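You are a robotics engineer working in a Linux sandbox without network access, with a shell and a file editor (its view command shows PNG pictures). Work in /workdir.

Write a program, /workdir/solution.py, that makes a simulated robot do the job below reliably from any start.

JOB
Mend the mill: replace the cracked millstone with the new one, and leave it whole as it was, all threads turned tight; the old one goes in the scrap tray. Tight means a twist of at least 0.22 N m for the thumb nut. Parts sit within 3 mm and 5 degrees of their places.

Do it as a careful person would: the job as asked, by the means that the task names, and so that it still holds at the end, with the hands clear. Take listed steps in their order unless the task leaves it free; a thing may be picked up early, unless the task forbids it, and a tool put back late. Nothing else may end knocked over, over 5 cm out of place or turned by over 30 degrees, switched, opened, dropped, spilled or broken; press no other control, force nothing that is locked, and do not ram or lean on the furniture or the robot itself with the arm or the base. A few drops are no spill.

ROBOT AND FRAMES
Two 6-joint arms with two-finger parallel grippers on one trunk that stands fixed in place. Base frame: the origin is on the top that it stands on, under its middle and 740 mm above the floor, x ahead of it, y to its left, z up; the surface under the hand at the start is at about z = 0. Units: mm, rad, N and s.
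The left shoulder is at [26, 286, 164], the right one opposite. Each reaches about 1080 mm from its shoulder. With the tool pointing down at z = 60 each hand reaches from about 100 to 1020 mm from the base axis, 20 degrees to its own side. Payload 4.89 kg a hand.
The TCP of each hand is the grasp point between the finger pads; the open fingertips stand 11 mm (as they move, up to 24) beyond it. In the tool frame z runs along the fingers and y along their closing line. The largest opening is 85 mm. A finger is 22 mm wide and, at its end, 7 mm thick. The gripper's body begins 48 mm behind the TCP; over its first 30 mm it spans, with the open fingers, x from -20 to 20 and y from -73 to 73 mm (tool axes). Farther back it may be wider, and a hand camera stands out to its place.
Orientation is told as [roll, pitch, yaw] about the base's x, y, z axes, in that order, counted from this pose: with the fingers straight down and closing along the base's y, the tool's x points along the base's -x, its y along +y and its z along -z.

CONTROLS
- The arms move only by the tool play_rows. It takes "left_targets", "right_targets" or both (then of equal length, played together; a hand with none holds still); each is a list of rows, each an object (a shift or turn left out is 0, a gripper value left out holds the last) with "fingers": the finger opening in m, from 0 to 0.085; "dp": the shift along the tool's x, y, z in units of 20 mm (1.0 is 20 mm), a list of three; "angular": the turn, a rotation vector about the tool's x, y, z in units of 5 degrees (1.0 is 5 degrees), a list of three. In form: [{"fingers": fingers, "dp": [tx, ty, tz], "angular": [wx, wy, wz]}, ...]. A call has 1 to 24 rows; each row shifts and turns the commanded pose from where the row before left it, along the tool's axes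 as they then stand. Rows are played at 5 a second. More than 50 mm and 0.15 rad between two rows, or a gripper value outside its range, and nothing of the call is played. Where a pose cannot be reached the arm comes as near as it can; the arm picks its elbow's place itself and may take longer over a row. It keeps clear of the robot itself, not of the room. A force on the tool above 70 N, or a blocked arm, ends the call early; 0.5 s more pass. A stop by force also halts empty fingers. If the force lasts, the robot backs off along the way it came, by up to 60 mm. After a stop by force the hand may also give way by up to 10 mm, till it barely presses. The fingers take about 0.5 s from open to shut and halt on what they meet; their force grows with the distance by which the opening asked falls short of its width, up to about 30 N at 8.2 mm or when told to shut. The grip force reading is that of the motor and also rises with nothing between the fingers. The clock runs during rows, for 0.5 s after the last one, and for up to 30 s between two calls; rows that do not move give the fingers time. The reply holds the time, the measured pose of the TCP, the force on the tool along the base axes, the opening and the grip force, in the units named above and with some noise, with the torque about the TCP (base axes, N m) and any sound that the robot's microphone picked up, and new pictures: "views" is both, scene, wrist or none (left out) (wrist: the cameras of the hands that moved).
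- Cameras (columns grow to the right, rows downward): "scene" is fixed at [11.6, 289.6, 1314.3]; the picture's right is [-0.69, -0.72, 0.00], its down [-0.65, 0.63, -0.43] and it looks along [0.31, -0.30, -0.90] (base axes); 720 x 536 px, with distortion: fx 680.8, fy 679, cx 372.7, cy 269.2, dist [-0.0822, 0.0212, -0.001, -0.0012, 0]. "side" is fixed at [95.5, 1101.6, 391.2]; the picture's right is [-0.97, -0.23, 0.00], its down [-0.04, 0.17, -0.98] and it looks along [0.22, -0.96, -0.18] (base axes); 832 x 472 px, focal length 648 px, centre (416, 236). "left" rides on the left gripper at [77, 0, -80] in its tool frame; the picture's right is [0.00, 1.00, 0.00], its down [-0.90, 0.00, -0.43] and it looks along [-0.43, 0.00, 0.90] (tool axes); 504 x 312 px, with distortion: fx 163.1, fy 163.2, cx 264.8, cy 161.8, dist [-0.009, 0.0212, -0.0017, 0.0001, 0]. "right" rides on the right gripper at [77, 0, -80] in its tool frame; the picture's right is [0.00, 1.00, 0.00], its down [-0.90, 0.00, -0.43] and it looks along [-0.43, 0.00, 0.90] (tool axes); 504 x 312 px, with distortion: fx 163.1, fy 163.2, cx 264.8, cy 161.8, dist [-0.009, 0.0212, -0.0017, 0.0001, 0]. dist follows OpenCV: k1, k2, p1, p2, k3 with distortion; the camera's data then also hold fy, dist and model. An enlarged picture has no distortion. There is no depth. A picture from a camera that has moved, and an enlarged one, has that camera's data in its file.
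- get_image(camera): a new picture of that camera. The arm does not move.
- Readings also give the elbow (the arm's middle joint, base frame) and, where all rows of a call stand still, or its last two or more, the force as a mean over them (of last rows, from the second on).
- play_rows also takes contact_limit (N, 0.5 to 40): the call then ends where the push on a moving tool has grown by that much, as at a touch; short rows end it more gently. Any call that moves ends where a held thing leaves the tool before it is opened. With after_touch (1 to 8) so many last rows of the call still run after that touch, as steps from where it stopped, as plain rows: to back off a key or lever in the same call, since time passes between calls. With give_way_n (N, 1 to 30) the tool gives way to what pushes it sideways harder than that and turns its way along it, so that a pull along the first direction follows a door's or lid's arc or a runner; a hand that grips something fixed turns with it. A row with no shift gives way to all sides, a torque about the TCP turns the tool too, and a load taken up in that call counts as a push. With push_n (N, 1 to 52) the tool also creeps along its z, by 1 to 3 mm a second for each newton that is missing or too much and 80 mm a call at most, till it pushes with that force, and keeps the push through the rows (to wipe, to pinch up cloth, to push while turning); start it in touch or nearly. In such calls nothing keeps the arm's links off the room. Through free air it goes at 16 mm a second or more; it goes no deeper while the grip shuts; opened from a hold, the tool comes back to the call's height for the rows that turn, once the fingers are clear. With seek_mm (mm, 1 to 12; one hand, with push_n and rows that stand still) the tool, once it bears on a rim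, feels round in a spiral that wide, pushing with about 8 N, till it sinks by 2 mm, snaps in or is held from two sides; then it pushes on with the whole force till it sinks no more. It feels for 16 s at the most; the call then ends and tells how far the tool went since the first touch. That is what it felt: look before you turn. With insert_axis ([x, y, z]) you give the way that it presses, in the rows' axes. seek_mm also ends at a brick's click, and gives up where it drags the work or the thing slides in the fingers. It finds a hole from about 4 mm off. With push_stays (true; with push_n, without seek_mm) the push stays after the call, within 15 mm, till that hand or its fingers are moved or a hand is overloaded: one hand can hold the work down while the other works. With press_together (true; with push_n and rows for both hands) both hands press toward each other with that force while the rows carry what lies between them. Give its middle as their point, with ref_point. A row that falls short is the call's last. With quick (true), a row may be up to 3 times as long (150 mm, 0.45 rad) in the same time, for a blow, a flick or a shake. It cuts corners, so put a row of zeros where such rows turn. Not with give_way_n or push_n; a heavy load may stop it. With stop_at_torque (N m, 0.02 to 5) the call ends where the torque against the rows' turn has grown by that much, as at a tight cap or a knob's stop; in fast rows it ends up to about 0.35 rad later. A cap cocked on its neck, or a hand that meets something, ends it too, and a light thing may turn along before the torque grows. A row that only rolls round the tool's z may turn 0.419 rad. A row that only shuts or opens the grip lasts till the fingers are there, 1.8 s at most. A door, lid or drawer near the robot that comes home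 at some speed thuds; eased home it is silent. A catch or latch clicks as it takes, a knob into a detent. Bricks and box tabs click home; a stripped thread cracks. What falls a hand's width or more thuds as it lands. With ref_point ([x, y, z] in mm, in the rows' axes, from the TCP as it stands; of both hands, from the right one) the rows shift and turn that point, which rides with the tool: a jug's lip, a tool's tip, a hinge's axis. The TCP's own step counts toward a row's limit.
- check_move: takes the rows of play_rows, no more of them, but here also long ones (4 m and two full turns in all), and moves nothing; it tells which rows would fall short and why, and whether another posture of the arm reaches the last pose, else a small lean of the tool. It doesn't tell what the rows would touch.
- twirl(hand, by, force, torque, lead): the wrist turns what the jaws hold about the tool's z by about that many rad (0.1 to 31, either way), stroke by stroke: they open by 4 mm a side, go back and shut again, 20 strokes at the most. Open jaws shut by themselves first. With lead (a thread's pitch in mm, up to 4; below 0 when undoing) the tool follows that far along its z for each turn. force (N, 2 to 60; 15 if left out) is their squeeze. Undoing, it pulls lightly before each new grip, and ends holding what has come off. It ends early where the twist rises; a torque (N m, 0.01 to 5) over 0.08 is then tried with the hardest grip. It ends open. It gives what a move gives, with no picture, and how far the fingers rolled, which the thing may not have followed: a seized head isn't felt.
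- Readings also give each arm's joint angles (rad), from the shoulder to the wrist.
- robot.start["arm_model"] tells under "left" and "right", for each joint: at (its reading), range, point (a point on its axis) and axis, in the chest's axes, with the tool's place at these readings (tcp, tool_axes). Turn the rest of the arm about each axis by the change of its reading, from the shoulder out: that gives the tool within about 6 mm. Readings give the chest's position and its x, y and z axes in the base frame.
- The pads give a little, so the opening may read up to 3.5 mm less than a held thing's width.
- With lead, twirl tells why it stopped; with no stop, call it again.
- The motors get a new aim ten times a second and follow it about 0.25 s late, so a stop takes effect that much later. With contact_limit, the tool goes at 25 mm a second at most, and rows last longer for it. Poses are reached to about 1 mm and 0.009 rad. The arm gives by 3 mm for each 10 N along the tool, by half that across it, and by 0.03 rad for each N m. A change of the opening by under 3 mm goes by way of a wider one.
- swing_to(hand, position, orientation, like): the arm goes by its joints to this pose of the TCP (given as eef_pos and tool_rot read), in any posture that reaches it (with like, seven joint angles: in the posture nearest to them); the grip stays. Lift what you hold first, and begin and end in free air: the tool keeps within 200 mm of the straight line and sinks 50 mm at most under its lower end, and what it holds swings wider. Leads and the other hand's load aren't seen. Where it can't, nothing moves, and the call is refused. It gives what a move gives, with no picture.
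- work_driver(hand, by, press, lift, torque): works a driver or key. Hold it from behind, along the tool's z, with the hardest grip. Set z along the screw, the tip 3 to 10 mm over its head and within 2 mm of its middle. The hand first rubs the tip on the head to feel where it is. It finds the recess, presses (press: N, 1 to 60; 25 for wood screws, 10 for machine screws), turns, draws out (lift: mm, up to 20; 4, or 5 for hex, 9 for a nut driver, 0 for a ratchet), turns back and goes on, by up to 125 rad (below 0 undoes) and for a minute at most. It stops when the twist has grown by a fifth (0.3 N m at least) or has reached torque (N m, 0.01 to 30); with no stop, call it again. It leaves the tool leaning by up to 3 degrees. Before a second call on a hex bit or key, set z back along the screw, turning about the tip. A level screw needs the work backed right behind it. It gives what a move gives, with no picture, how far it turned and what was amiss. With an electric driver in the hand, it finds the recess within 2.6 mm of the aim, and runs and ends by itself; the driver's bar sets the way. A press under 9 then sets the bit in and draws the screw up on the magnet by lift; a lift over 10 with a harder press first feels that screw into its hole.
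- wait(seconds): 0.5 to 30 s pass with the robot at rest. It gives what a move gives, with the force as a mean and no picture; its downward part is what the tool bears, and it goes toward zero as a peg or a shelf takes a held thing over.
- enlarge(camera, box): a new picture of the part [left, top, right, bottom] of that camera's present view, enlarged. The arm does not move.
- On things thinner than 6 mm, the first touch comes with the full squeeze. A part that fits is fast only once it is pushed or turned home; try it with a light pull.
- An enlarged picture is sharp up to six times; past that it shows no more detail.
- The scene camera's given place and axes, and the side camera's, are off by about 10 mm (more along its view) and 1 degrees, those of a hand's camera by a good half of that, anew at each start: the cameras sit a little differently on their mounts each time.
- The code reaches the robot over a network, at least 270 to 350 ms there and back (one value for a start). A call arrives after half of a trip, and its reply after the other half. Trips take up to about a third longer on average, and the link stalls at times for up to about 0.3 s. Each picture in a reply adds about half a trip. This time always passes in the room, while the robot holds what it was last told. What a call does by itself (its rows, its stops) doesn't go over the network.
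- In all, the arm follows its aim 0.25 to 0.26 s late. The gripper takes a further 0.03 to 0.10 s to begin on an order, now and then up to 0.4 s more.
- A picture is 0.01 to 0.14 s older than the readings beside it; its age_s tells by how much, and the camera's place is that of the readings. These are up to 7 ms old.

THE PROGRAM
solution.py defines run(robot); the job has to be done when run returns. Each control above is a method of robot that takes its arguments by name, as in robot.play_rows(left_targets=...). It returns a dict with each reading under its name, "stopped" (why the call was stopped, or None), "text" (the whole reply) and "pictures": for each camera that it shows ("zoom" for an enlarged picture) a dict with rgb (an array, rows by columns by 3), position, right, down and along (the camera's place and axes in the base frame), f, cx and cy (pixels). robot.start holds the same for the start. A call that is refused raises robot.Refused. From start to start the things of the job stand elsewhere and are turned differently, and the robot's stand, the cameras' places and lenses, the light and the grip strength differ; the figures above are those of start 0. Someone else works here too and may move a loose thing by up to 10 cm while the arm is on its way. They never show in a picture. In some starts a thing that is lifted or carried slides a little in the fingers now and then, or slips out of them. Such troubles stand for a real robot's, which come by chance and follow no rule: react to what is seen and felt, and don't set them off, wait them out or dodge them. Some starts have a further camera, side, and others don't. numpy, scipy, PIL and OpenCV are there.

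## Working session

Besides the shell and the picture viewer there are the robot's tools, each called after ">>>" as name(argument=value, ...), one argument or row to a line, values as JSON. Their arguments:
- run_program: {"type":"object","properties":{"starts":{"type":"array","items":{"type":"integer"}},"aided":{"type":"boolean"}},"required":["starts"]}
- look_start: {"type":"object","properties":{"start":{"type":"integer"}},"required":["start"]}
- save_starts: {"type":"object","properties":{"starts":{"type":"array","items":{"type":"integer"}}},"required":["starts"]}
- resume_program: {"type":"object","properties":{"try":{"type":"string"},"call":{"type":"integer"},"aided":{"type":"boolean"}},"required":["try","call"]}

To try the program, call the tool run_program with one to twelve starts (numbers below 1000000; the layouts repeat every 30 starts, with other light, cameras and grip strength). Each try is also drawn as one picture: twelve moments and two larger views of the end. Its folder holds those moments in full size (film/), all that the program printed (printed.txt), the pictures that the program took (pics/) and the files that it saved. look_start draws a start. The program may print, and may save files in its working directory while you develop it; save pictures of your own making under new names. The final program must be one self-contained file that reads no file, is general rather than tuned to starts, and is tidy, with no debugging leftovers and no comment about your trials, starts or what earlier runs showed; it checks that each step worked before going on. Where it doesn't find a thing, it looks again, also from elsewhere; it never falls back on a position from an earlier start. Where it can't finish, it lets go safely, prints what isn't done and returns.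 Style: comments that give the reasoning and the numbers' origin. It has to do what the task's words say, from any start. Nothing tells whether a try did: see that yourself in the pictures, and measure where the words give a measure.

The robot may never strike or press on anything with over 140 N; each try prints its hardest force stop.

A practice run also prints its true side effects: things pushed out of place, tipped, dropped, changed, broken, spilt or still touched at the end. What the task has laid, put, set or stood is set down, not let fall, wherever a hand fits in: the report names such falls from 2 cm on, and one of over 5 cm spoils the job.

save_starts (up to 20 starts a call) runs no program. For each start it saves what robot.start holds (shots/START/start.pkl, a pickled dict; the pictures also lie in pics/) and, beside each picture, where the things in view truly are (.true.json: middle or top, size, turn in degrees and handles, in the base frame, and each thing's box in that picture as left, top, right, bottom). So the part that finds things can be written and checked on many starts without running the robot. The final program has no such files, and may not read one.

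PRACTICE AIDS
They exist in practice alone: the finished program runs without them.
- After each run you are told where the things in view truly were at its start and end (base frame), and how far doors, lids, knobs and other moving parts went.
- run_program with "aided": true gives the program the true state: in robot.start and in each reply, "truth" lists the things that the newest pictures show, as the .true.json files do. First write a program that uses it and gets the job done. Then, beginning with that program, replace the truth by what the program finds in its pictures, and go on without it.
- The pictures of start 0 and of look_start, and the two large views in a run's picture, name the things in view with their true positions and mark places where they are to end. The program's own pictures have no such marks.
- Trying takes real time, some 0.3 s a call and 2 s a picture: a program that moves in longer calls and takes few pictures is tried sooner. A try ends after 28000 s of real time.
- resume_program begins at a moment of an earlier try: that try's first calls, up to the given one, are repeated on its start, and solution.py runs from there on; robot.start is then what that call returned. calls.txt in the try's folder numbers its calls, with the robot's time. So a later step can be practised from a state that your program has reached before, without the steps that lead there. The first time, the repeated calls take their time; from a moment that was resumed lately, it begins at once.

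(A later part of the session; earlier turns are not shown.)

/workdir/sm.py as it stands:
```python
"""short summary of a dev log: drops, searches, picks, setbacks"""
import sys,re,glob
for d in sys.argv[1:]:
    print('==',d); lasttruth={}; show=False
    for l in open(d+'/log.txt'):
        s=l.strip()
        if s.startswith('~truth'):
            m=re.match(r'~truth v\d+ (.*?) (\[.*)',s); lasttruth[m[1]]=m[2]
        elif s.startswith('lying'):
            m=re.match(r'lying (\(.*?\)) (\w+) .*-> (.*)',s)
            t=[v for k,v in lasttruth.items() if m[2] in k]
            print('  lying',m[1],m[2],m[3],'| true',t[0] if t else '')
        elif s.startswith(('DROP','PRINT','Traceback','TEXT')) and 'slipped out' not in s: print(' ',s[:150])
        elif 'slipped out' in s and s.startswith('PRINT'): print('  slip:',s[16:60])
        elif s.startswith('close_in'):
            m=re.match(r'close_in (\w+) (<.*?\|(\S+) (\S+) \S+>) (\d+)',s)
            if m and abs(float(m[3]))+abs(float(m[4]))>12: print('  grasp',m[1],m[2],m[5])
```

>>> run_program(
  starts=[30,40,41,42,43,44,45,46,47,48,49,50],
  aided=true,
)

```text
start 30: the program ran to its end; ended at 637 s after 387 calls; force stops 0; side effects: none; picture: runs/029_start30/film.png
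truly, at the start (base frame, mm): new millstone middle [324.0, 174.0, 25.0], turned -154.0 degrees; mill crank middle [371.0, -46.0, 113.0], turned -90.0 degrees; thumb nut middle [370.0, -10.0, 104.0], turned -90.0 degrees; cracked millstone middle [370.0, -10.0, 71.0], turned -90.0 degrees; scrap tray top [350.0, -218.0, 4.0], turned -95.0 degrees; leaflet middle [623.0, 51.0, 133.0], turned -95.0 degrees; press spindle middle [430.0, 315.0, 56.0], turned -90.0 degrees; scrap tray middle [350.0, -218.0, 13.0], turned -95.0 degrees; spindle holder middle [430.0, 315.0, 18.0], turned -90.0 degrees; wing nut middle [336.0, 335.0, 12.0], turned -50.0 degrees
truly, at the end (base frame, mm): new millstone middle [324.0, 174.0, 25.0], turned -154.0 degrees; mill crank middle [217.0, -129.0, 29.0], turned -90.0 degrees; thumb nut middle [214.0, -11.0, 8.0], turned 158.0 degrees; cracked millstone middle [392.0, -309.0, 29.0], turned 96.0 degrees; scrap tray top [371.0, -251.0, 4.0], turned -98.0 degrees; scrap tray middle [371.0, -251.0, 13.0], turned -98.0 degrees
Could not put the cracked millstone in the scrap tray: the cracked millstone slipped out of the fingers.
Could not put the cracked millstone in the scrap tray: the fingers shut to 0 mm, which is not the cracked millstone.
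Could not put the cracked millstone in the scrap tray: the fingers shut to 0 mm, which is not the cracked millstone.
Could not put the cracked millstone in the scrap tray: the fingers shut to 0 mm, which is not the cracked millstone.
Could not put the cracked millstone in the scrap tray: the fingers shut to 0 mm, which is not the cracked millstone.
Could not put the cracked millstone in the scrap tray: the fingers shut to 0 mm, which is not the cracked millstone.
Could not put the cracked millstone in the scrap tray: the fingers shut to 0 mm, which is not the cracked millstone.
Could not put the cracked millstone in the scrap tray: the fingers shut to 0 mm, which is not the cracked millstone.
Could not put the cracked millstone in the scrap tray: the fingers shut to 0 mm, which is not the cracked millstone.
Could not put the cracked millstone in the scrap tray: the fingers shut to 0 mm, which is not the cracked millstone.
Stopped: ten tries failed. Not done: put the cracked millstone in the scrap tray, fit the new millstone, fit the crank, screw the thumb nut tight, check the mill.

start 40: the program ran to its end; ended at 504 s after 331 calls; force stops 0; side effects: none; picture: runs/029_start40/film.png
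truly, at the start (base frame, mm): new millstone middle [373.0, 198.0, 25.0], turned 105.0 degrees; mill crank middle [371.0, -46.0, 113.0], turned -90.0 degrees; thumb nut middle [370.0, -10.0, 104.0], turned -90.0 degrees; cracked millstone middle [370.0, -10.0, 71.0], turned -90.0 degrees; scrap tray top [285.0, -242.0, 4.0], turned -121.0 degrees; press spindle middle [430.0, 315.0, 56.0], turned -90.0 degrees; leaflet middle [617.0, -60.0, 133.0], turned -83.0 degrees; spindle holder middle [430.0, 315.0, 18.0], turned -90.0 degrees; wing nut middle [336.0, 335.0, 12.0], turned -50.0 degrees; pressing block middle [430.0, 420.0, 18.0], turned -90.0 degrees; scrap tray middle [285.0, -242.0, 13.0], turned -121.0 degrees; wing nut middle [336.0, 420.0, 12.0], turned -90.0 degrees
truly, at the end (base frame, mm): new millstone middle [370.0, -9.0, 71.0], turned 90.0 degrees; mill crank middle [370.0, -46.0, 113.0], turned -91.0 degrees; thumb nut middle [371.0, -10.0, 104.0], turned 159.0 degrees; cracked millstone middle [286.0, -243.0, 29.0], turned -121.0 degrees; scrap tray top [285.0, -242.0, 4.0], turned -121.0 degrees; leaflet middle [617.0, -60.0, 133.0], turned -83.0 degrees; scrap tray middle [285.0, -242.0, 13.0], turned -121.0 degrees; press spindle middle [430.0, 315.0, 56.0], turned -90.0 degrees; spindle holder middle [430.0, 315.0, 18.0], turned -90.0 degrees
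Could not take off the thumb nut: the thumb nut slipped out of the fingers.
The thumb nut is tight at 0.44 N m.
The mill is mended.

start 41: the program ran to its end; ended at 447 s after 272 calls; force stops 0; side effects: none; picture: runs/029_start41/film.png
truly, at the start (base frame, mm): new millstone middle [47.0, 158.0, 25.0], turned 138.0 degrees; mill crank middle [321.0, 4.0, 113.0], turned -90.0 degrees; thumb nut middle [320.0, 40.0, 104.0], turned -90.0 degrees; cracked millstone middle [320.0, 40.0, 71.0], turned -90.0 degrees; scrap tray top [315.0, -187.0, 4.0], turned -105.0 degrees; press spindle middle [380.0, 365.0, 56.0], turned -90.0 degrees; spindle holder middle [380.0, 365.0, 18.0], turned -90.0 degrees; leaflet middle [573.0, -14.0, 133.0], turned -85.0 degrees; pressing block middle [380.0, 470.0, 18.0], turned -90.0 degrees; wing nut middle [286.0, 385.0, 12.0], turned -50.0 degrees; leaflet middle [594.0, 660.0, 133.0], turned -90.0 degrees; wing nut middle [286.0, 470.0, 12.0], turned -90.0 degrees; scrap tray middle [315.0, -187.0, 13.0], turned -105.0 degrees
truly, at the end (base frame, mm): new millstone middle [320.0, 40.0, 71.0], turned 180.0 degrees; mill crank middle [320.0, 4.0, 113.0], turned -91.0 degrees; thumb nut middle [321.0, 40.0, 104.0], turned 131.0 degrees; cracked millstone middle [317.0, -186.0, 29.0], turned -104.0 degrees; scrap tray top [315.0, -187.0, 4.0], turned -105.0 degrees; leaflet middle [573.0, -14.0, 133.0], turned -85.0 degrees; scrap tray middle [315.0, -187.0, 13.0], turned -105.0 degrees; press spindle middle [380.0, 365.0, 56.0], turned -90.0 degrees; spindle holder middle [380.0, 365.0, 18.0], turned -90.0 degrees
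The thumb nut is tight at 0.43 N m.
The mill is mended.

start 42: the program ran to its end; ended at 460 s after 291 calls; force stops 0; side effects: none; picture: runs/029_start42/film.png
truly, at the start (base frame, mm): new millstone middle [204.0, 174.0, 25.0], turned -51.0 degrees; mill crank middle [321.0, -46.0, 113.0], turned -90.0 degrees; thumb nut middle [320.0, -10.0, 104.0], turned -90.0 degrees; cracked millstone middle [320.0, -10.0, 71.0], turned -90.0 degrees; scrap tray top [325.0, -233.0, 4.0], turned -86.0 degrees; leaflet middle [567.0, 34.0, 133.0], turned -98.0 degrees; press spindle middle [380.0, 315.0, 56.0], turned -90.0 degrees; scrap tray middle [325.0, -233.0, 13.0], turned -86.0 degrees; spindle holder middle [380.0, 315.0, 18.0], turned -90.0 degrees
truly, at the end (base frame, mm): new millstone middle [320.0, -10.0, 71.0], turned -91.0 degrees; mill crank middle [319.0, -46.0, 113.0], turned -91.0 degrees; thumb nut middle [321.0, -10.0, 104.0], turned 130.0 degrees; cracked millstone middle [325.0, -232.0, 29.0], turned -86.0 degrees; scrap tray top [325.0, -233.0, 4.0], turned -86.0 degrees; leaflet middle [567.0, 34.0, 133.0], turned -98.0 degrees; scrap tray middle [325.0, -233.0, 13.0], turned -86.0 degrees; press spindle middle [380.0, 315.0, 56.0], turned -90.0 degrees; spindle holder middle [380.0, 315.0, 18.0], turned -90.0 degrees
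The thumb nut is tight at 0.42 N m.
The mill is mended.

start 43: the program ran to its end; ended at 467 s after 278 calls; force stops 0; side effects: none; picture: runs/029_start43/film.png
truly, at the start (base frame, mm): new millstone middle [296.0, 207.0, 25.0], turned -66.0 degrees; mill crank middle [371.0, -46.0, 113.0], turned -90.0 degrees; thumb nut middle [370.0, -10.0, 104.0], turned -90.0 degrees; cracked millstone middle [370.0, -10.0, 71.0], turned -90.0 degrees; scrap tray top [393.0, -273.0, 4.0], turned -103.0 degrees; press spindle middle [430.0, 315.0, 56.0], turned -90.0 degrees; leaflet middle [626.0, -99.0, 133.0], turned -92.0 degrees; scrap tray middle [393.0, -273.0, 13.0], turned -103.0 degrees; spindle holder middle [430.0, 315.0, 18.0], turned -90.0 degrees; wing nut middle [336.0, 335.0, 12.0], turned -50.0 degrees; pressing block middle [430.0, 420.0, 18.0], turned -90.0 degrees
truly, at the end (base frame, mm): new millstone middle [370.0, -9.0, 71.0], turned -90.0 degrees; mill crank middle [370.0, -45.0, 113.0], turned -91.0 degrees; thumb nut middle [370.0, -10.0, 104.0], turned 143.0 degrees; cracked millstone middle [394.0, -273.0, 29.0], turned -102.0 degrees; scrap tray top [393.0, -273.0, 4.0], turned -103.0 degrees; leaflet middle [626.0, -99.0, 133.0], turned -92.0 degrees; press spindle middle [430.0, 315.0, 56.0], turned -90.0 degrees; scrap tray middle [393.0, -273.0, 13.0], turned -103.0 degrees; spindle holder middle [430.0, 315.0, 18.0], turned -90.0 degrees
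The thumb nut is tight at 0.50 N m.
The mill is mended.

start 44: the program ran to its end; ended at 505 s after 312 calls; force stops 0; side effects: none; picture: runs/029_start44/film.png
truly, at the start (base frame, mm): new millstone middle [388.0, 225.0, 25.0], turned 112.0 degrees; mill crank middle [321.0, 4.0, 113.0], turned -90.0 degrees; thumb nut middle [320.0, 40.0, 104.0], turned -90.0 degrees; cracked millstone middle [320.0, 40.0, 71.0], turned -90.0 degrees; scrap tray top [295.0, -186.0, 4.0], turned -94.0 degrees; press spindle middle [380.0, 365.0, 56.0], turned -90.0 degrees; leaflet middle [586.0, 47.0, 133.0], turned -93.0 degrees; spindle holder middle [380.0, 365.0, 18.0], turned -90.0 degrees; pressing block middle [380.0, 470.0, 18.0], turned -90.0 degrees; wing nut middle [286.0, 385.0, 12.0], turned -50.0 degrees; scrap tray middle [295.0, -186.0, 13.0], turned -94.0 degrees
truly, at the end (base frame, mm): new millstone middle [321.0, 41.0, 71.0], turned 89.0 degrees; mill crank middle [320.0, 4.0, 113.0], turned -92.0 degrees; thumb nut middle [320.0, 40.0, 104.0], turned 120.0 degrees; cracked millstone middle [295.0, -187.0, 29.0], turned -95.0 degrees; scrap tray top [295.0, -186.0, 4.0], turned -94.0 degrees; leaflet middle [586.0, 47.0, 133.0], turned -93.0 degrees; scrap tray middle [295.0, -186.0, 13.0], turned -94.0 degrees; press spindle middle [380.0, 365.0, 56.0], turned -90.0 degrees; spindle holder middle [380.0, 365.0, 18.0], turned -90.0 degrees
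Could not fit the new millstone: the new millstone slipped out of the fingers.
The thumb nut is tight at 0.50 N m.
The mill is mended.

start 45: the program ran to its end; ended at 451 s after 280 calls; force stops 0; side effects: none; picture: runs/029_start45/film.png
truly, at the start (base frame, mm): new millstone middle [365.0, 211.0, 25.0], turned -90.0 degrees; mill crank middle [371.0, -46.0, 113.0], turned -90.0 degrees; thumb nut middle [370.0, -10.0, 104.0], turned -90.0 degrees; cracked millstone middle [370.0, -10.0, 71.0], turned -90.0 degrees; scrap tray top [336.0, -229.0, 4.0], turned -105.0 degrees; press spindle middle [430.0, 315.0, 56.0], turned -90.0 degrees; leaflet middle [627.0, 43.0, 133.0], turned -97.0 degrees; spindle holder middle [430.0, 315.0, 18.0], turned -90.0 degrees; pressing block middle [430.0, 420.0, 18.0], turned -90.0 degrees; leaflet middle [644.0, 610.0, 133.0], turned -90.0 degrees; scrap tray middle [336.0, -229.0, 13.0], turned -105.0 degrees; wing nut middle [336.0, 335.0, 12.0], turned -50.0 degrees; wing nut middle [336.0, 420.0, 12.0], turned -90.0 degrees
truly, at the end (base frame, mm): new millstone middle [371.0, -11.0, 71.0], turned -89.0 degrees; mill crank middle [370.0, -47.0, 113.0], turned -90.0 degrees; thumb nut middle [370.0, -10.0, 104.0], turned 144.0 degrees; cracked millstone middle [338.0, -227.0, 29.0], turned -105.0 degrees; scrap tray top [336.0, -229.0, 4.0], turned -105.0 degrees; leaflet middle [627.0, 43.0, 133.0], turned -97.0 degrees; scrap tray middle [336.0, -229.0, 13.0], turned -105.0 degrees; press spindle middle [430.0, 315.0, 56.0], turned -90.0 degrees; spindle holder middle [430.0, 315.0, 18.0], turned -90.0 degrees
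The thumb nut is tight at 0.50 N m.
The mill is mended.

start 46: the program ran to its end; ended at 497 s after 299 calls; force stops 0; side effects: none; picture: runs/029_start46/film.png
truly, at the start (base frame, mm): new millstone middle [311.0, 228.0, 25.0], turned -2.0 degrees; mill crank middle [371.0, -46.0, 113.0], turned -90.0 degrees; thumb nut middle [371.0, -10.0, 104.0], turned -90.0 degrees; cracked millstone middle [371.0, -10.0, 71.0], turned -90.0 degrees; scrap tray top [296.0, -230.0, 4.0], turned -114.0 degrees; press spindle middle [430.0, 315.0, 56.0], turned -90.0 degrees; leaflet middle [601.0, -45.0, 133.0], turned -86.0 degrees; spindle holder middle [430.0, 315.0, 18.0], turned -90.0 degrees; scrap tray middle [296.0, -230.0, 13.0], turned -114.0 degrees; pressing block middle [430.0, 420.0, 18.0], turned -90.0 degrees; wing nut middle [335.0, 335.0, 12.0], turned -50.0 degrees
truly, at the end (base frame, mm): new millstone middle [370.0, -10.0, 71.0], turned 0.0 degrees; mill crank middle [369.0, -46.0, 113.0], turned -92.0 degrees; thumb nut middle [371.0, -10.0, 104.0], turned 139.0 degrees; cracked millstone middle [297.0, -230.0, 29.0], turned -114.0 degrees; scrap tray top [296.0, -230.0, 4.0], turned -114.0 degrees; leaflet middle [601.0, -45.0, 133.0], turned -86.0 degrees; scrap tray middle [296.0, -230.0, 13.0], turned -114.0 degrees; press spindle middle [430.0, 315.0, 56.0], turned -90.0 degrees; spindle holder middle [430.0, 315.0, 18.0], turned -90.0 degrees
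The thumb nut is tight at 0.43 N m.
The mill is mended.

start 47: the program ran to its end; ended at 832 s after 535 calls; force stops 0; side effects: none; picture: runs/029_start47/film.png
truly, at the start (base frame, mm): new millstone middle [112.0, -130.0, 25.0], turned 58.0 degrees; mill crank middle [371.0, -246.0, 113.0], turned -90.0 degrees; thumb nut middle [371.0, -210.0, 104.0], turned -90.0 degrees; cracked millstone middle [371.0, -210.0, 71.0], turned -90.0 degrees; scrap tray top [327.0, -413.0, 4.0], turned -100.0 degrees; press spindle middle [430.0, 115.0, 56.0], turned -90.0 degrees; scrap tray middle [327.0, -413.0, 13.0], turned -100.0 degrees; leaflet middle [625.0, -176.0, 133.0], turned -96.0 degrees; spindle holder middle [430.0, 115.0, 18.0], turned -90.0 degrees; wing nut middle [335.0, 135.0, 12.0], turned -50.0 degrees; pressing block middle [430.0, 220.0, 18.0], turned -90.0 degrees; wing nut middle [335.0, 220.0, 12.0], turned -90.0 degrees; cross beam middle [245.0, 200.0, 14.0], turned -87.0 degrees
truly, at the end (base frame, mm): new millstone middle [371.0, -210.0, 71.0], turned 89.0 degrees; mill crank middle [369.0, -246.0, 113.0], turned -92.0 degrees; thumb nut middle [371.0, -210.0, 104.0], turned 162.0 degrees; cracked millstone middle [327.0, -409.0, 29.0], turned -99.0 degrees; scrap tray top [327.0, -412.0, 4.0], turned -100.0 degrees; leaflet middle [625.0, -176.0, 133.0], turned -96.0 degrees; scrap tray middle [327.0, -412.0, 13.0], turned -100.0 degrees; press spindle middle [430.0, 115.0, 56.0], turned -90.0 degrees; spindle holder middle [430.0, 115.0, 18.0], turned -90.0 degrees
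Could not put the cracked millstone in the scrap tray: the cracked millstone is nowhere to be seen.
Could not put the cracked millstone in the scrap tray: the scrap tray is nowhere to be seen.
Could not put the cracked millstone in the scrap tray: the scrap tray is nowhere to be seen.
The thumb nut is tight at 0.46 N m.
The mill is mended.

start 48: the program ran to its end; ended at 449 s after 271 calls; force stops 0; side effects: none; picture: runs/029_start48/film.png
truly, at the start (base frame, mm): new millstone middle [147.0, -3.0, 25.0], turned 93.0 degrees; mill crank middle [321.0, 4.0, 113.0], turned -90.0 degrees; thumb nut middle [320.0, 40.0, 104.0], turned -90.0 degrees; cracked millstone middle [320.0, 40.0, 71.0], turned -90.0 degrees; scrap tray top [279.0, -186.0, 4.0], turned -86.0 degrees; press spindle middle [380.0, 365.0, 56.0], turned -90.0 degrees; leaflet middle [570.0, -10.0, 133.0], turned -84.0 degrees; spindle holder middle [380.0, 365.0, 18.0], turned -90.0 degrees; pressing block middle [380.0, 470.0, 18.0], turned -90.0 degrees; wing nut middle [285.0, 385.0, 12.0], turned -50.0 degrees
truly, at the end (base frame, mm): new millstone middle [320.0, 40.0, 71.0], turned 90.0 degrees; mill crank middle [321.0, 4.0, 113.0], turned -90.0 degrees; thumb nut middle [320.0, 40.0, 104.0], turned 133.0 degrees; cracked millstone middle [279.0, -187.0, 29.0], turned -86.0 degrees; scrap tray top [279.0, -186.0, 4.0], turned -86.0 degrees; leaflet middle [570.0, -10.0, 133.0], turned -84.0 degrees; scrap tray middle [279.0, -186.0, 13.0], turned -86.0 degrees; press spindle middle [380.0, 365.0, 56.0], turned -90.0 degrees; spindle holder middle [380.0, 365.0, 18.0], turned -90.0 degrees
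The thumb nut is tight at 0.41 N m.
The mill is mended.

start 49: the program ran to its end; ended at 460 s after 282 calls; force stops 0; side effects: none; picture: runs/029_start49/film.png
truly, at the start (base frame, mm): new millstone middle [90.0, 156.0, 25.0], turned -124.0 degrees; mill crank middle [321.0, 4.0, 113.0], turned -90.0 degrees; thumb nut middle [320.0, 40.0, 104.0], turned -90.0 degrees; cracked millstone middle [320.0, 40.0, 71.0], turned -90.0 degrees; scrap tray top [281.0, -167.0, 4.0], turned -83.0 degrees; leaflet middle [541.0, 145.0, 133.0], turned -88.0 degrees; press spindle middle [380.0, 365.0, 56.0], turned -90.0 degrees; spindle holder middle [380.0, 365.0, 18.0], turned -90.0 degrees; pressing block middle [380.0, 470.0, 18.0], turned -90.0 degrees; wing nut middle [286.0, 385.0, 12.0], turned -50.0 degrees; wing nut middle [286.0, 470.0, 12.0], turned -90.0 degrees
truly, at the end (base frame, mm): new millstone middle [320.0, 41.0, 71.0], turned -90.0 degrees; mill crank middle [320.0, 4.0, 113.0], turned -91.0 degrees; thumb nut middle [321.0, 40.0, 104.0], turned 128.0 degrees; cracked millstone middle [282.0, -165.0, 29.0], turned -83.0 degrees; scrap tray top [281.0, -167.0, 4.0], turned -83.0 degrees; leaflet middle [541.0, 145.0, 133.0], turned -88.0 degrees; scrap tray middle [281.0, -167.0, 13.0], turned -83.0 degrees; press spindle middle [380.0, 365.0, 56.0], turned -90.0 degrees; spindle holder middle [380.0, 365.0, 18.0], turned -90.0 degrees
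The thumb nut is tight at 0.51 N m.
The mill is mended.

start 50: the program ran to its end; ended at 451 s after 285 calls; force stops 0; side effects: none; picture: runs/029_start50/film.png
truly, at the start (base frame, mm): new millstone middle [254.0, 197.0, 25.0], turned 13.0 degrees; mill crank middle [321.0, 4.0, 113.0], turned -90.0 degrees; thumb nut middle [320.0, 40.0, 104.0], turned -90.0 degrees; cracked millstone middle [320.0, 40.0, 71.0], turned -90.0 degrees; scrap tray top [314.0, -169.0, 4.0], turned -78.0 degrees; leaflet middle [572.0, -30.0, 133.0], turned -85.0 degrees; press spindle middle [380.0, 365.0, 56.0], turned -90.0 degrees; scrap tray middle [314.0, -169.0, 13.0], turned -78.0 degrees; spindle holder middle [380.0, 365.0, 18.0], turned -90.0 degrees
truly, at the end (base frame, mm): new millstone middle [320.0, 40.0, 71.0], turned 0.0 degrees; mill crank middle [320.0, 4.0, 113.0], turned -91.0 degrees; thumb nut middle [321.0, 40.0, 104.0], turned 132.0 degrees; cracked millstone middle [315.0, -169.0, 29.0], turned -78.0 degrees; scrap tray top [314.0, -169.0, 4.0], turned -78.0 degrees; leaflet middle [572.0, -30.0, 133.0], turned -85.0 degrees; scrap tray middle [314.0, -169.0, 13.0], turned -78.0 degrees; press spindle middle [380.0, 365.0, 56.0], turned -90.0 degrees; spindle holder middle [380.0, 365.0, 18.0], turned -90.0 degrees
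The thumb nut is tight at 0.46 N m.
The mill is mended.
```

```bash
cd /workdir && python3 sm.py runs/029_start30 | head -30; grep -n -A32 "scrap_old_stone" runs/029_start30/log.txt | head -60 | cut -c1-190
```

```text
== runs/029_start30
  slip: put the cracked millstone in the scrap tray:
  lying (v14 v15 v16) cracked (<389.9 -295.0 27.3|y61 t6> 0.41 0.95) | true [390.0, -295.0, 29.0] 94.0 180 [4.0, 54.0]
  PRINT Could not put the cracked millstone in the scrap tray: the fingers shut to 0 mm, which is not the cracked millstone.
  lying (v19 v20 v21) cracked (<390.9 -296.9 25.5|y-134 t10> 0.40 0.88) | true [390.0, -295.0, 29.0] 94.0 180 [4.0, 54.0]
  PRINT Could not put the cracked millstone in the scrap tray: the fingers shut to 0 mm, which is not the cracked millstone.
  lying (v24 v25 v26) cracked (<389.5 -295.2 27.1|y57 t6> 0.41 0.93) | true [390.0, -295.0, 29.0] 94.0 180 [4.0, 54.0]
  PRINT Could not put the cracked millstone in the scrap tray: the fingers shut to 0 mm, which is not the cracked millstone.
  lying (v29 v30 v31) cracked (<392.0 -306.7 28.1|y-86 t7> 0.46 0.94) | true [392.0, -307.0, 29.0] 93.0 180 [4.0, 54.0]
  PRINT Could not put the cracked millstone in the scrap tray: the fingers shut to 0 mm, which is not the cracked millstone.
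  lying (v34 v35 v36) cracked (<392.1 -307.0 28.0|y-68 t6> 0.38 0.89) | true [392.0, -307.0, 29.0] 93.0 180 [4.0, 54.0]
  PRINT Could not put the cracked millstone in the scrap tray: the fingers shut to 0 mm, which is not the cracked millstone.
  lying (v39 v40 v41) cracked (<392.1 -306.7 27.2|y-174 t5> 0.40 0.94) | true [392.0, -307.0, 29.0] 93.0 180 [4.0, 54.0]
  PRINT Could not put the cracked millstone in the scrap tray: the fingers shut to 0 mm, which is not the cracked millstone.
  lying (v44 v45 v46) cracked (<390.0 -305.2 27.5|y4 t7> 0.46 0.93) | true [390.0, -305.0, 29.0] 93.0 180 [4.0, 54.0]
  PRINT Could not put the cracked millstone in the scrap tray: the fingers shut to 0 mm, which is not the cracked millstone.
  lying (v49 v50 v51) cracked (<392.4 -305.8 24.8|y-45 t11> 0.40 0.89) | true [390.0, -305.0, 29.0] 93.0 180 [4.0, 54.0]
  PRINT Could not put the cracked millstone in the scrap tray: the fingers shut to 0 mm, which is not the cracked millstone.
  lying (v54 v55 v56) cracked (<393.4 -305.9 24.8|y-45 t11> 0.41 0.90) | true [391.0, -305.0, 29.0] 93.0 180 [4.0, 54.0]
  PRINT Could not put the cracked millstone in the scrap tray: the fingers shut to 0 mm, which is not the cracked millstone.
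  PRINT Stopped: ten tries failed. Not done: put the cracked millstone in the scrap tray, fit the new millstone, fit the crank, screw the thumb nut tigh
54: scrap_old_stone   [t197 <217.4 -93.0 25.4|-0.9 -0.9 -89.7> F[ 0. -0.  1.] g55.7]
55-   locate cracked  [t197 <217.4 -93.0 25.4|-0.9 -0.9 -89.7> F[ 0. -0.  1.] g55.7]
56-     ~truth v11 mill crank [217.0, -129.0, 29.0] -90.0 0 [0.0, 58.0]
57-     pinpoint v11 cracked <370.3 -9.8 46.0|y-90 t0> 24  -> (<370.9 -10.0 46.0|y-1 t0> 0.67 0.70) 
58-   pick cracked <370.9 -10.0 46.0|y-1 t0>  [t202 <372.0 -10.7 151.1|0.2 0.0 0.3> F[ 1. -0. -1.] g85.0]
59-     close_in cracked <371.0 -10.0 109.5|-0.0 0.1 -0.9> 22 5  [t204 <372.1 -10.4 150.9|0.2 0.0 -0.8> F[-1.  0.  0.] g85.0]
60-       feel -19.50  -> False t207 <372.0 -10.4 130.7|0.2 0.0 -0.8> F[-0. -0. -0.] g37.0
61-       feel 22 along=[-0. -0. -1.] -> False t213 <372.2 -10.5 109.7|0.2 0.0 -0.8> F[-1.  1.  0.] g37.0
62-     grip cracked 22  -> None t216 <372.2 -10.5 110.1|0.2 0.0 -1.2> F[1. 0. 0.] g21.8
63-     feel 73.56 limit=17.40 -> False t220 <371.3 -11.0 182.9|0.2 0.0 -1.2> F[ 0. -1. -5.] g21.8
64-   locate tray  [t220 <371.3 -11.0 182.9|0.2 0.0 -1.2> F[ 0. -1. -5.] g21.8]
65-     !! locate Slip('the cracked millstone slipped out of the fingers') t223 <354.9 -149.4 148.9|0.4 -0.1 -4.1> F[-1. -0. -0.] g0.0
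66:   !! scrap_old_stone Slip('the cracked millstone slipped out of the fingers') t223 <354.9 -149.4 148.9|0.4 -0.1 -4.1> F[-1. -0. -0.] g0.0
67- PRINT Could not put the cracked millstone in the scrap tray: the cracked millstone slipped out of the fingers.
68- recover the cracked millstone slipped out of the fingers  [t223 <354.9 -149.4 148.9|0.4 -0.1 -4.1> F[-1. -0. -0.] g0.0]
69: scrap_old_stone   [t226 <353.3 -148.9 194.3|0.4 -0.1 -4.1> F[ 0. -0. -0.] g0.0]
70-   locate cracked  [t226 <353.3 -148.9 194.3|0.4 -0.1 -4.1> F[ 0. -0. -0.] g0.0]
71-     ~truth v12 cracked millstone [390.0, -295.0, 29.0] 94.0 180 [4.0, 54.0]
72-     ~truth v12 scrap tray [368.0, -237.0, 13.0] -97.0 0 [0.0, 25.0]
73-     lying (v14 v15 v16) cracked [ 392.9 -297.4   50. ] -> (<389.9 -295.0 27.3|y61 t6> 0.41 0.95)
74-   pick cracked <389.9 -295.0 27.3|y61 t6>  [t246 <394.0 -298.4 194.9|0.0 -0.2 90.0> F[-0. -0. -0.] g85.1]
75-     close_in cracked <388.7 -301.8 90.4|6.0 2.1 -28.5> 22 5  [t258 <387.8 -305.4 131.6|6.0 2.1 -28.4> F[-0. -0.  0.] g85.1]
76-       feel -20.02  -> False t261 <389.1 -305.3 111.1|6.0 2.0 -28.4> F[0. 0. 0.] g37.1
77-       feel 22 along=[ 0.02  0.11 -0.99] -> False t265 <388.7 -302.1 90.7|6.0 2.0 -28.4> F[0. 0. 0.] g37.1
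78-     !! grip Setback('the fingers shut to 0 mm, which is not the cracked millstone') t269 <388.7 -302.2 90.7|6.0 2.0 -28.4> F[0. 0. 0.] g36.8
79-     !! pick Setback('the fingers shut to 0 mm, which is not the cracked millstone') t269 <388.7 -302.2 90.7|6.0 2.0 -28.4> F[0. 0. 0.] g36.8
80:   !! scrap_old_stone Setback('the fingers shut to 0 mm, which is not the cracked millstone') t269 <388.7 -302.2 90.7|6.0 2.0 -28.4> F[0. 0. 0.] g36.8
81- PRINT Could not put the cracked millstone in the scrap tray: the fingers shut to 0 mm, which is not the cracked millstone.
82- recover the fingers shut to 0 mm, which is not the cracked millstone  [t269 <388.7 -302.2 90.7|6.0 2.0 -28.4> F[0. 0. 0.] g36.8]
83: scrap_old_stone   [t273 <388.0 -305.0 194.5|6.0 1.9 -28.4> F[ 0. -1.  0.] g36.8]
84-   locate cracked  [t273 <388.0 -305.0 194.5|6.0 1.9 -28.4> F[ 0. -1.  0.] g36.8]
85-     lying (v19 v20 v21) cracked [ 391.87 -292.95   50.  ] -> (<390.9 -296.9 25.5|y-134 t10> 0.40 0.88)
86-   pick cracked <390.9 -296.9 25.5|y-134 t10>  [t291 <392.4 -293.7 194.2|0.2 0.2 90.2> F[ 0. -1. -0.] g85.2]
87-     close_in cracked <384.4 -287.9 88.0|-9.9 1.8 45.8> 22 5  [t302 <381.5 -287.1 128.8|-9.8 1.9 45.9> F[0. 1. 0.] g85.2]
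88-       feel -20.82  -> False t306 <382.7 -286.0 108.8|-9.9 1.9 46.0> F[-0. -0. -1.] g37.1
89-       feel 22 along=[ 0.1  -0.14 -0.98] -> False t310 <384.8 -287.9 87.2|-9.9 1.9 46.0> F[ 0.  1. -1.] g37.1
90-     !! grip Setback('the fingers shut to 0 mm, which is not the cracked millstone') t314 <384.8 -287.9 87.2|-9.9 1.9 46.0> F[-1. -1.  0.] g36.6
91-     !! pick Setback('the fingers shut to 0 mm, which is not the cracked millstone') t314 <384.8 -287.9 87.2|-9.9 1.9 46.0> F[-1. -1.  0.] g36.6
92:   !! scrap_old_stone Setback('the fingers shut to 0 mm, which is not the cracked millstone') t314 <384.8 -287.9 87.2|-9.9 1.9 46.0> F[-1. -1.  0.] g36.6
93- PRINT Could not put the cracked millstone in the scrap tray: the fingers shut to 0 mm, which is not the cracked millstone.
94- recover the fingers shut to 0 mm, which is not the cracked millstone  [t314 <384.8 -287.9 87.2|-9.9 1.9 46.0> F[-1. -1.  0.] g36.6]
95: scrap_old_stone   [t318 <381.3 -284.6 194.1|-9.9 1.8 46.0> F[ 0.  0. -1.] g36.6]
96-   locate cracked  [t318 <381.3 -284.6 194.1|-9.9 1.8 46.0> F[ 0.  0. -1.] g36.6]
97-     lying (v24 v25 v26) cracked [ 392.89 -294.93   50.  ] -> (<389.5 -295.2 27.1|y57 t6> 0.41 0.93)
98-   pick cracked <389.5 -295.2 27.1|y57 t6>  [t336 <392.9 -295.8 193.7|0.2 0.0 90.3> F[0. 1. 0.] g85.0]
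99-     close_in cracked <393.1 -292.4 78.4|-2.2 2.5 11.3> 38 9  [t350 <394.2 -293.1 129.6|-2.2 2.6 11.3> F[-1.  0.  1.] g85.0]
100-       feel -31.71  -> False t354 <394.1 -291.3 98.7|-2.2 2.5 11.4> F[ 0.  2. -0.] g53.3
101-       feel 22 along=[-0.04 -0.05 -1.  ] -> False t356 <393.3 -292.8 76.8|-2.2 2.5 11.4> F[1. 1. 1.] g53.3
102-     !! grip Setback('the fingers shut to 0 mm, which is not the cracked millstone') t360 <393.1 -292.3 76.5|-2.0 2.7 11.5> F[-1. -0. -0.] g52.6
103-     !! pick Setback('the fingers shut to 0 mm, which is not the cracked millstone') t360 <393.1 -292.3 76.5|-2.0 2.7 11.5> F[-1. -0. -0.] g52.6
104:   !! scrap_old_stone Setback('the fingers shut to 0 mm, which is not the cracked millstone') t360 <393.1 -292.3 76.5|-2.0 2.7 11.5> F[-1. -0. -0.] g52.6
105- PRINT Could not put the cracked millstone in the scrap tray: the fingers shut to 0 mm, which is not the cracked millstone.
106- recover the fingers shut to 0 mm, which is not the cracked millstone  [t360 <393.1 -292.3 76.5|-2.0 2.7 11.5> F[-1. -0. -0.] g52.6]
107: scrap_old_stone   [t364 <394.8 -292.5 192.8|-2.0 2.7 11.5> F[-1. -0. -0.] g52.6]
108-   locate cracked  [t364 <394.8 -292.5 192.8|-2.0 2.7 11.5> F[-1. -0. -0.] g52.6]
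109-     ~truth v27 cracked millstone [392.0, -307.0, 29.0] 93.0 180 [4.0, 54.0]
110-     ~truth v27 scrap tray [371.0, -249.0, 13.0] -97.0 0 [0.0, 25.0]
111-     lying (v29 v30 v31) cracked [ 397.45 -311.16   38.  ] -> (<392.0 -306.7 28.1|y-86 t7> 0.46 0.94)
112-   pick cracked <392.0 -306.7 28.1|y-86 t7>  [t382 <397.9 -311.4 194.1|0.1 -0.1 90.1> F[0. 0. 0.] g85.0]
113-     close_in cracked <396.1 -313.5 91.1|6.4 3.2 4.6> 22 5  [t393 <397.4 -317.9 132.5|6.3 3.1 4.6> F[-1.  0. -1.] g85.0]
```

```bash
cd /workdir && sed -n '/^ scrap_old_stone/,/^ fit_new_stone/p' runs/029_start47/log.txt | cut -c1-170 | head -150
```

```text
 scrap_old_stone   [t206 <299.9 -48.5 24.5|-1.0 -0.7 -135.0> F[-0.  0. -0.] g55.5]
   locate cracked  [t206 <299.9 -48.5 24.5|-1.0 -0.7 -135.0> F[-0.  0. -0.] g55.5]
     ~truth v11 mill crank [274.0, -74.0, 29.0] -135.0 0 [0.0, 58.0]
     pinpoint v11 cracked <370.6 -209.4 46.0|y-91 t0> 24  -> (<370.4 -208.3 46.0|y-1 t0> 0.62 0.53) 
     pinpoint v14 cracked <378.6 -207.4 0.0|y0 t0> 24  -> (<379.1 -218.1 0.0|y176 t0> 0.43 0.32) 
     pinpoint v15 cracked <379.1 -218.1 0.0|y176 t0> 24  -> (<371.8 -209.5 0.0|y-72 t0> 0.41 0.30) 
     pinpoint v16 cracked <371.8 -209.5 0.0|y-72 t0> 24  -> (<373.8 -204.3 0.0|y64 t0> 0.37 0.32) 
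     pinpoint v17 cracked <373.8 -204.3 0.0|y64 t0> 24  -> (<402.5 -202.9 0.0|y-161 t0> 0.40 0.30) 
     pinpoint v18 cracked <402.5 -202.9 0.0|y-161 t0> 24  -> (<392.3 -218.7 0.0|y-15 t0> 0.35 0.34) 
     look_out (<230.0 -150.0 400.0|0.0 0.0 0.0> <230.0 100.0 400.0|0.0 0.0 0.0>)  [t236 <401.1 -202.6 104.4|0.1 0.1 19.7> F[-0. -0. -1.] g85.3]
     pinpoint v21 cracked <390.0 -225.0 0.0|y0 t0> 24  -> (<378.3 -221.7 0.0|y55 t0> 0.41 0.33) 
     pinpoint v22 cracked <378.3 -221.7 0.0|y55 t0> 24  -> (<398.8 -189.1 0.0|y170 t0> 0.43 0.31) 
     pinpoint v23 cracked <398.8 -189.1 0.0|y170 t0> 24  -> (<399.5 -190.7 0.0|y-95 t0> 0.45 0.36) 
     look_out (<200.0 0.0 380.0|0.0 0.0 90.0> <380.0 -300.0 400.0|0.0 0.0 -45.8> <380.0 200.0 400.0|0.0 0.0 45.8>)  [t258 <397.4 -187.2 126.2|-0.0 0.1 -9.4> F[ 0.  0. -0.
     pinpoint v27 cracked <375.0 -215.0 0.0|y0 t0> 24  -> (<381.4 -194.8 0.0|y26 t0> 0.43 0.34) 
     pinpoint v28 cracked <381.4 -194.8 0.0|y26 t0> 24  -> (<373.5 -210.1 0.0|y130 t0> 0.42 0.27) 
     pinpoint v29 cracked <373.5 -210.1 0.0|y130 t0> 24  -> (<400.3 -205.6 0.0|y-92 t0> 0.38 0.32) 
     pinpoint v30 cracked <400.3 -205.6 0.0|y-92 t0> 24  -> (<383.6 -219.8 0.0|y43 t0> 0.41 0.28) 
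     pinpoint v31 cracked <383.6 -219.8 0.0|y43 t0> 24  -> (<398.1 -200.5 0.0|y-161 t0> 0.41 0.29) 
     !! locate Setback('the cracked millstone is nowhere to be seen') t296 <381.9 -218.4 124.9|0.0 0.1 43.6> F[0. 0. 1.] g85.3
   !! scrap_old_stone Setback('the cracked millstone is nowhere to be seen') t296 <381.9 -218.4 124.9|0.0 0.1 43.6> F[0. 0. 1.] g85.3
 PRINT Could not put the cracked millstone in the scrap tray: the cracked millstone is nowhere to be seen.
 recover the cracked millstone is nowhere to be seen  [t296 <381.9 -218.4 124.9|0.0 0.1 43.6> F[0. 0. 1.] g85.3]
 scrap_old_stone   [t300 <383.2 -217.6 193.9|0.0 0.0 43.5> F[ 0. -0. -2.] g85.3]
   locate cracked  [t300 <383.2 -217.6 193.9|0.0 0.0 43.5> F[ 0. -0. -2.] g85.3]
     lying (v34 v35 v36) cracked [ 372.56 -213.44   58.  ] -> (<371.0 -209.8 45.7|y1 t0> 0.76 0.89)
     pinpoint v37 cracked <371.0 -209.8 46.0|y1 t0> 24  -> (<370.4 -209.7 46.0|y92 t0> 0.61 0.72) 
   pick cracked <370.4 -209.7 46.0|y92 t0>  [t333 <370.7 -208.2 150.0|0.1 0.2 1.9> F[ 0. -0.  1.] g85.3]
     close_in cracked <370.5 -209.7 109.5|-0.0 0.0 1.8> 22 5  [t335 <370.7 -208.2 150.1|0.1 0.1 2.5> F[-1.  1.  1.] g85.3]
       feel -19.50  -> False t338 <369.9 -208.9 130.9|0.1 0.1 2.5> F[-0.  0.  0.] g37.3
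       feel 22 along=[-0. -0. -1.] -> False t344 <371.1 -209.4 109.9|-0.2 -0.3 2.0> F[0. 0. 0.] g37.3
     grip cracked 22  -> None t346 <370.8 -209.6 110.2|-0.3 -0.3 2.0> F[-1.  1.  2.] g21.9
     feel 73.67 limit=17.40 -> False t350 <370.1 -209.7 183.7|-0.3 -0.3 2.0> F[ 2.  1. -6.] g21.9
   locate tray  [t350 <370.1 -209.7 183.7|-0.3 -0.3 2.0> F[ 2.  1. -6.] g21.9]
     ~truth v38 cracked millstone [325.0, -407.0, 92.0] -99.0 0 [67.0, 118.0]
     pinpoint v38 tray <324.5 -409.0 0.0|y80 t0> 24  -> (<327.6 -412.9 -0.0|y171 t0> 1.00 0.70) 
     ~truth v39 cracked millstone [329.0, -411.0, 92.0] -99.0 0 [66.0, 117.0]
     pinpoint v39 tray <327.6 -412.9 -0.0|y171 t0> 24  -> (<328.0 -412.7 -0.0|y-100 t0> 1.00 0.81) 
   set_down <328.0 -412.7 4.0|y-100 t0>  [t356 <328.8 -410.9 131.2|-0.2 -0.2 -8.8> F[ 1. -1. -6.] g21.9]
     ~truth v40 cracked millstone [329.0, -410.0, 95.0] -99.0 0 [70.0, 121.0]
     in_hand v40 cracked <0.0 0.0 63.5|0.0 0.0 -90.0>  -> (<-0.5 0.3 66.7|-0.6 -0.2 -90.1> 0.85) 
     feel -56  -> False t364 <328.0 -411.2 81.7|-0.3 -0.6 -9.2> F[-0.  0. -6.] g21.9
     feel -22 step=1.50 limit=5.70 -> True t370 <326.8 -411.9 68.9|0.1 -0.8 -9.7> F[ 0.  0. -6.] g21.9
   locate cracked  [t371 <326.9 -411.9 69.0|0.1 -0.8 -9.7> F[-1.  0.  0.] g36.9]
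     ~truth v41 cracked millstone [327.0, -412.0, 29.0] -100.0 0 [4.0, 54.0]
     pinpoint v41 cracked <328.0 -412.7 4.0|y80 t0> 24  -> (<327.1 -412.2 4.0|y170 t0> 0.82 0.78) 
   locate tray  [t373 <328.8 -412.6 107.6|0.0 -0.3 -9.1> F[ 1.  0. -1.] g85.0]
     pinpoint v42 tray <328.0 -412.7 -0.0|y-100 t0> 24  -> (<327.5 -412.3 -0.1|y-100 t0> 1.00 0.37) 
     pinpoint v45 tray <324.0 -410.7 0.0|y0 t0> 24  -> (<327.8 -412.4 -0.0|y170 t0> 1.00 0.54) 
     pinpoint v46 tray <327.8 -412.4 -0.0|y170 t0> 24  -> (<328.0 -412.5 -0.1|y-100 t0> 1.00 0.59) 
     look_out (<230.0 -150.0 400.0|0.0 0.0 0.0> <230.0 100.0 400.0|0.0 0.0 0.0>)  [t388 <329.7 -411.5 104.9|0.1 0.0 -8.9> F[ 1.  0. -0.] g85.0]
     pinpoint v49 tray <325.0 -410.0 0.0|y0 t0> 24  -> (<327.5 -412.5 -0.0|y170 t0> 1.00 0.54) 
     look_out (<200.0 0.0 380.0|0.0 0.0 90.0> <380.0 -300.0 400.0|0.0 0.0 -45.8> <380.0 200.0 400.0|0.0 0.0 45.8>)  [t402 <326.7 -408.2 103.1|0.0 0.2 0.5> F[-1.  1. -1.] 
     pinpoint v53 tray <325.0 -410.0 0.0|y0 t0> 24  -> (<327.7 -412.4 -0.0|y170 t0> 1.00 0.54) 
     !! locate Setback('the scrap tray is nowhere to be seen') t425 <325.7 -406.3 106.8|0.1 -0.1 0.7> F[ 1. -0. -1.] g85.0
   !! scrap_old_stone Setback('the scrap tray is nowhere to be seen') t425 <325.7 -406.3 106.8|0.1 -0.1 0.7> F[ 1. -0. -1.] g85.0
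 PRINT Could not put the cracked millstone in the scrap tray: the scrap tray is nowhere to be seen.
 recover the scrap tray is nowhere to be seen  [t425 <325.7 -406.3 106.8|0.1 -0.1 0.7> F[ 1. -0. -1.] g85.0]
 scrap_old_stone   [t430 <325.9 -407.4 197.2|0.1 -0.2 0.7> F[-0. -0.  1.] g85.0]
   locate cracked  [t430 <325.9 -407.4 197.2|0.1 -0.2 0.7> F[-0. -0.  1.] g85.0]
     pinpoint v54 cracked <327.1 -412.2 4.0|y170 t0> 24  -> (<326.8 -411.9 4.0|y-9 t0> 0.83 0.81) 
   pick cracked <326.8 -411.9 4.0|y-9 t0>  [t432 <328.5 -409.9 108.8|0.1 0.1 -9.4> F[-1.  0. -1.] g85.0]
     close_in cracked <326.8 -411.9 67.5|-0.0 0.0 -9.1> 22 5  [t435 <328.4 -409.8 108.9|0.1 -0.1 -8.4> F[0. 1. 1.] g85.0]
       feel -19.50  -> False t438 <328.6 -409.4 89.2|0.1 0.0 -8.4> F[-0.  0. -0.] g37.6
       feel 22 along=[-0.  0. -1.] -> False t442 <326.2 -411.6 66.4|0.1 0.0 -8.9> F[1. 0. 0.] g37.6
     grip cracked 22  -> None t444 <326.1 -411.7 66.5|-0.3 0.3 -8.9> F[-1.  1.  2.] g21.9
   locate tray  [t444 <326.1 -411.7 66.5|-0.3 0.3 -8.9> F[-1.  1.  2.] g21.9]
     ~truth v55 cracked millstone [330.0, -411.0, 94.0] -99.0 0 [68.0, 120.0]
     pinpoint v55 tray <328.0 -412.7 -0.0|y-100 t0> 24  -> (<327.7 -412.2 -0.0|y-10 t0> 1.00 0.80) 
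   set_down <327.7 -412.2 4.0|y-10 t0>  [t446 <328.7 -411.3 131.5|0.2 0.2 -8.9> F[ 0.  0. -5.] g21.9]
     ~truth v56 cracked millstone [330.0, -410.0, 98.0] -99.0 0 [73.0, 124.0]
     in_hand v56 cracked <-0.0 0.0 63.5|0.0 0.0 0.0>  -> (<-2.2 0.4 65.3|-0.2 -0.3 -0.0> 0.84) 
     feel -56  -> False t455 <328.1 -410.3 80.4|-0.3 0.4 -8.9> F[-0.  0. -6.] g21.9
     feel -22 step=1.50 limit=5.70 -> True t460 <324.6 -411.6 66.6|-0.3 0.4 -9.4> F[-1. -0. -6.] g21.9
   locate cracked  [t462 <325.4 -410.7 66.5|-0.3 0.3 -9.4> F[ 1.  0. -0.] g36.7]
     ~truth v57 cracked millstone [326.0, -412.0, 29.0] -99.0 0 [4.0, 54.0]
     pinpoint v57 cracked <327.7 -412.2 4.0|y-10 t0> 24  -> (<325.6 -411.6 4.0|y81 t0> 0.83 0.79) 
   locate tray  [t464 <328.0 -409.5 109.4|0.1 0.1 -8.9> F[-0. -1. -0.] g85.1]
     pinpoint v58 tray <327.7 -412.2 -0.0|y-10 t0> 24  -> (<328.0 -412.5 -0.0|y80 t0> 1.00 0.51) 
     pinpoint v61 tray <323.7 -410.2 0.0|y0 t0> 24  -> (<327.8 -412.6 -0.0|y170 t0> 1.00 0.52) 
     pinpoint v62 tray <327.8 -412.6 -0.0|y170 t0> 24  -> (<328.1 -412.5 -0.1|y170 t0> 1.00 0.52) 
     look_out (<230.0 -150.0 400.0|0.0 0.0 0.0> <230.0 100.0 400.0|0.0 0.0 0.0>)  [t479 <328.9 -410.6 106.4|0.0 0.0 -9.1> F[ 0.  1. -1.] g85.1]
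     pinpoint v65 tray <325.0 -415.0 0.0|y0 t0> 24  -> (<327.9 -412.5 -0.0|y171 t0> 1.00 0.54) 
     look_out (<200.0 0.0 380.0|0.0 0.0 90.0> <380.0 -300.0 400.0|0.0 0.0 -45.8> <380.0 200.0 400.0|0.0 0.0 45.8>)  [t493 <325.2 -413.6 103.6|-0.1 -0.1 0.8> F[-0.  0.  0.
     pinpoint v69 tray <330.0 -410.0 0.0|y0 t0> 24  -> (<327.8 -412.6 -0.0|y170 t0> 1.00 0.53) 
     !! locate Setback('the scrap tray is nowhere to be seen') t514 <331.1 -407.6 107.7|0.0 -0.2 0.7> F[-0. -1. -1.] g85.1
   !! scrap_old_stone Setback('the scrap tray is nowhere to be seen') t514 <331.1 -407.6 107.7|0.0 -0.2 0.7> F[-0. -1. -1.] g85.1
 PRINT Could not put the cracked millstone in the scrap tray: the scrap tray is nowhere to be seen.
 recover the scrap tray is nowhere to be seen  [t514 <331.1 -407.6 107.7|0.0 -0.2 0.7> F[-0. -1. -1.] g85.1]
 scrap_old_stone   [t518 <331.3 -407.4 196.6|-0.1 -0.3 0.7> F[ 1.  0. -1.] g85.1]
   locate cracked  [t518 <331.3 -407.4 196.6|-0.1 -0.3 0.7> F[ 1.  0. -1.] g85.1]
     pinpoint v70 cracked <325.6 -411.6 4.0|y81 t0> 24  -> (<325.5 -411.6 4.0|y173 t0> 0.81 0.78) 
   pick cracked <325.5 -411.6 4.0|y173 t0>  [t520 <326.6 -410.6 107.2|0.1 0.0 -8.7> F[ 0. -0. -0.] g85.1]
     close_in cracked <325.5 -411.5 67.5|-0.0 0.0 -7.4> 22 5  [t522 <327.2 -409.8 107.4|0.0 -0.1 -6.6> F[-0. -0.  0.] g85.1]
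       feel -19.50  -> False t525 <327.0 -409.8 89.4|0.0 -0.1 -6.6> F[ 0. -1. -0.] g36.6
       feel 22 along=[-0. -0. -1.] -> False t531 <326.0 -411.2 67.6|0.0 0.0 -7.6> F[-1. -1. -0.] g36.6
     grip cracked 22  -> None t533 <326.2 -411.4 68.0|0.1 0.0 -7.6> F[-0.  0. -0.] g22.0
   locate tray  [t533 <326.2 -411.4 68.0|0.1 0.0 -7.6> F[-0.  0. -0.] g22.0]
     ~truth v71 cracked millstone [329.0, -410.0, 93.0] -99.0 0 [68.0, 118.0]
     ~truth v71 scrap tray [327.0, -412.0, 13.0] -100.0 0 [0.0, 25.0]
     pinpoint v71 tray <327.7 -412.2 -0.0|y-10 t0> 24  -> (<328.4 -409.3 -0.0|y171 t0> 1.00 0.64) 
   set_down <328.4 -409.3 4.0|y171 t0>  [t535 <328.7 -409.7 132.5|0.1 0.0 -8.9> F[-0.  0. -5.] g22.0]
     ~truth v72 cracked millstone [330.0, -408.0, 97.0] -99.0 0 [72.0, 123.0]
     in_hand v72 cracked <0.0 -0.0 63.5|0.0 0.0 180.0>  -> (<-1.0 0.1 67.1|-0.2 -0.1 179.9> 0.83) 
     feel -56  -> False t543 <328.3 -407.0 82.6|0.1 0.0 -8.8> F[ 0. -0. -6.] g22.0
     feel -22 step=1.50 limit=5.70 -> True t549 <327.3 -409.1 68.5|0.1 0.0 -9.3> F[-1.  0. -5.] g22.0
   locate cracked  [t550 <327.6 -409.3 68.2|0.1 -0.1 -9.3> F[ 1. -0. -1.] g36.8]
     ~truth v73 cracked millstone [327.0, -409.0, 29.0] -99.0 0 [4.0, 54.0]
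     pinpoint v73 cracked <328.4 -409.3 4.0|y171 t0> 24  -> (<327.3 -409.2 4.0|y-100 t0> 0.81 0.73) 
   locate tray  [t552 <330.2 -406.8 108.8|0.1 -0.1 -8.8> F[0. 1. 0.] g84.8]
     pinpoint v74 tray <328.4 -409.3 -0.0|y171 t0> 24  -> (<328.1 -412.0 -0.0|y170 t0> 0.99 0.47) 
     pinpoint v77 tray <324.4 -413.3 0.0|y0 t0> 24  -> (<328.1 -411.7 -0.0|y171 t0> 1.00 0.52) 
     look_out (<230.0 -150.0 400.0|0.0 0.0 0.0> <230.0 100.0 400.0|0.0 0.0 0.0>)  [t564 <324.7 -411.7 105.1|0.2 0.0 0.8> F[0. 1. 0.] g84.8]
     pinpoint v80 tray <325.0 -410.0 0.0|y0 t0> 24  -> (<328.2 -411.6 -0.0|y81 t0> 1.00 0.62) 
 fit_new_stone   [t578 <326.7 -406.0 103.8|0.2 0.0 0.8> F[-0.  1. -1.] g84.8]
```

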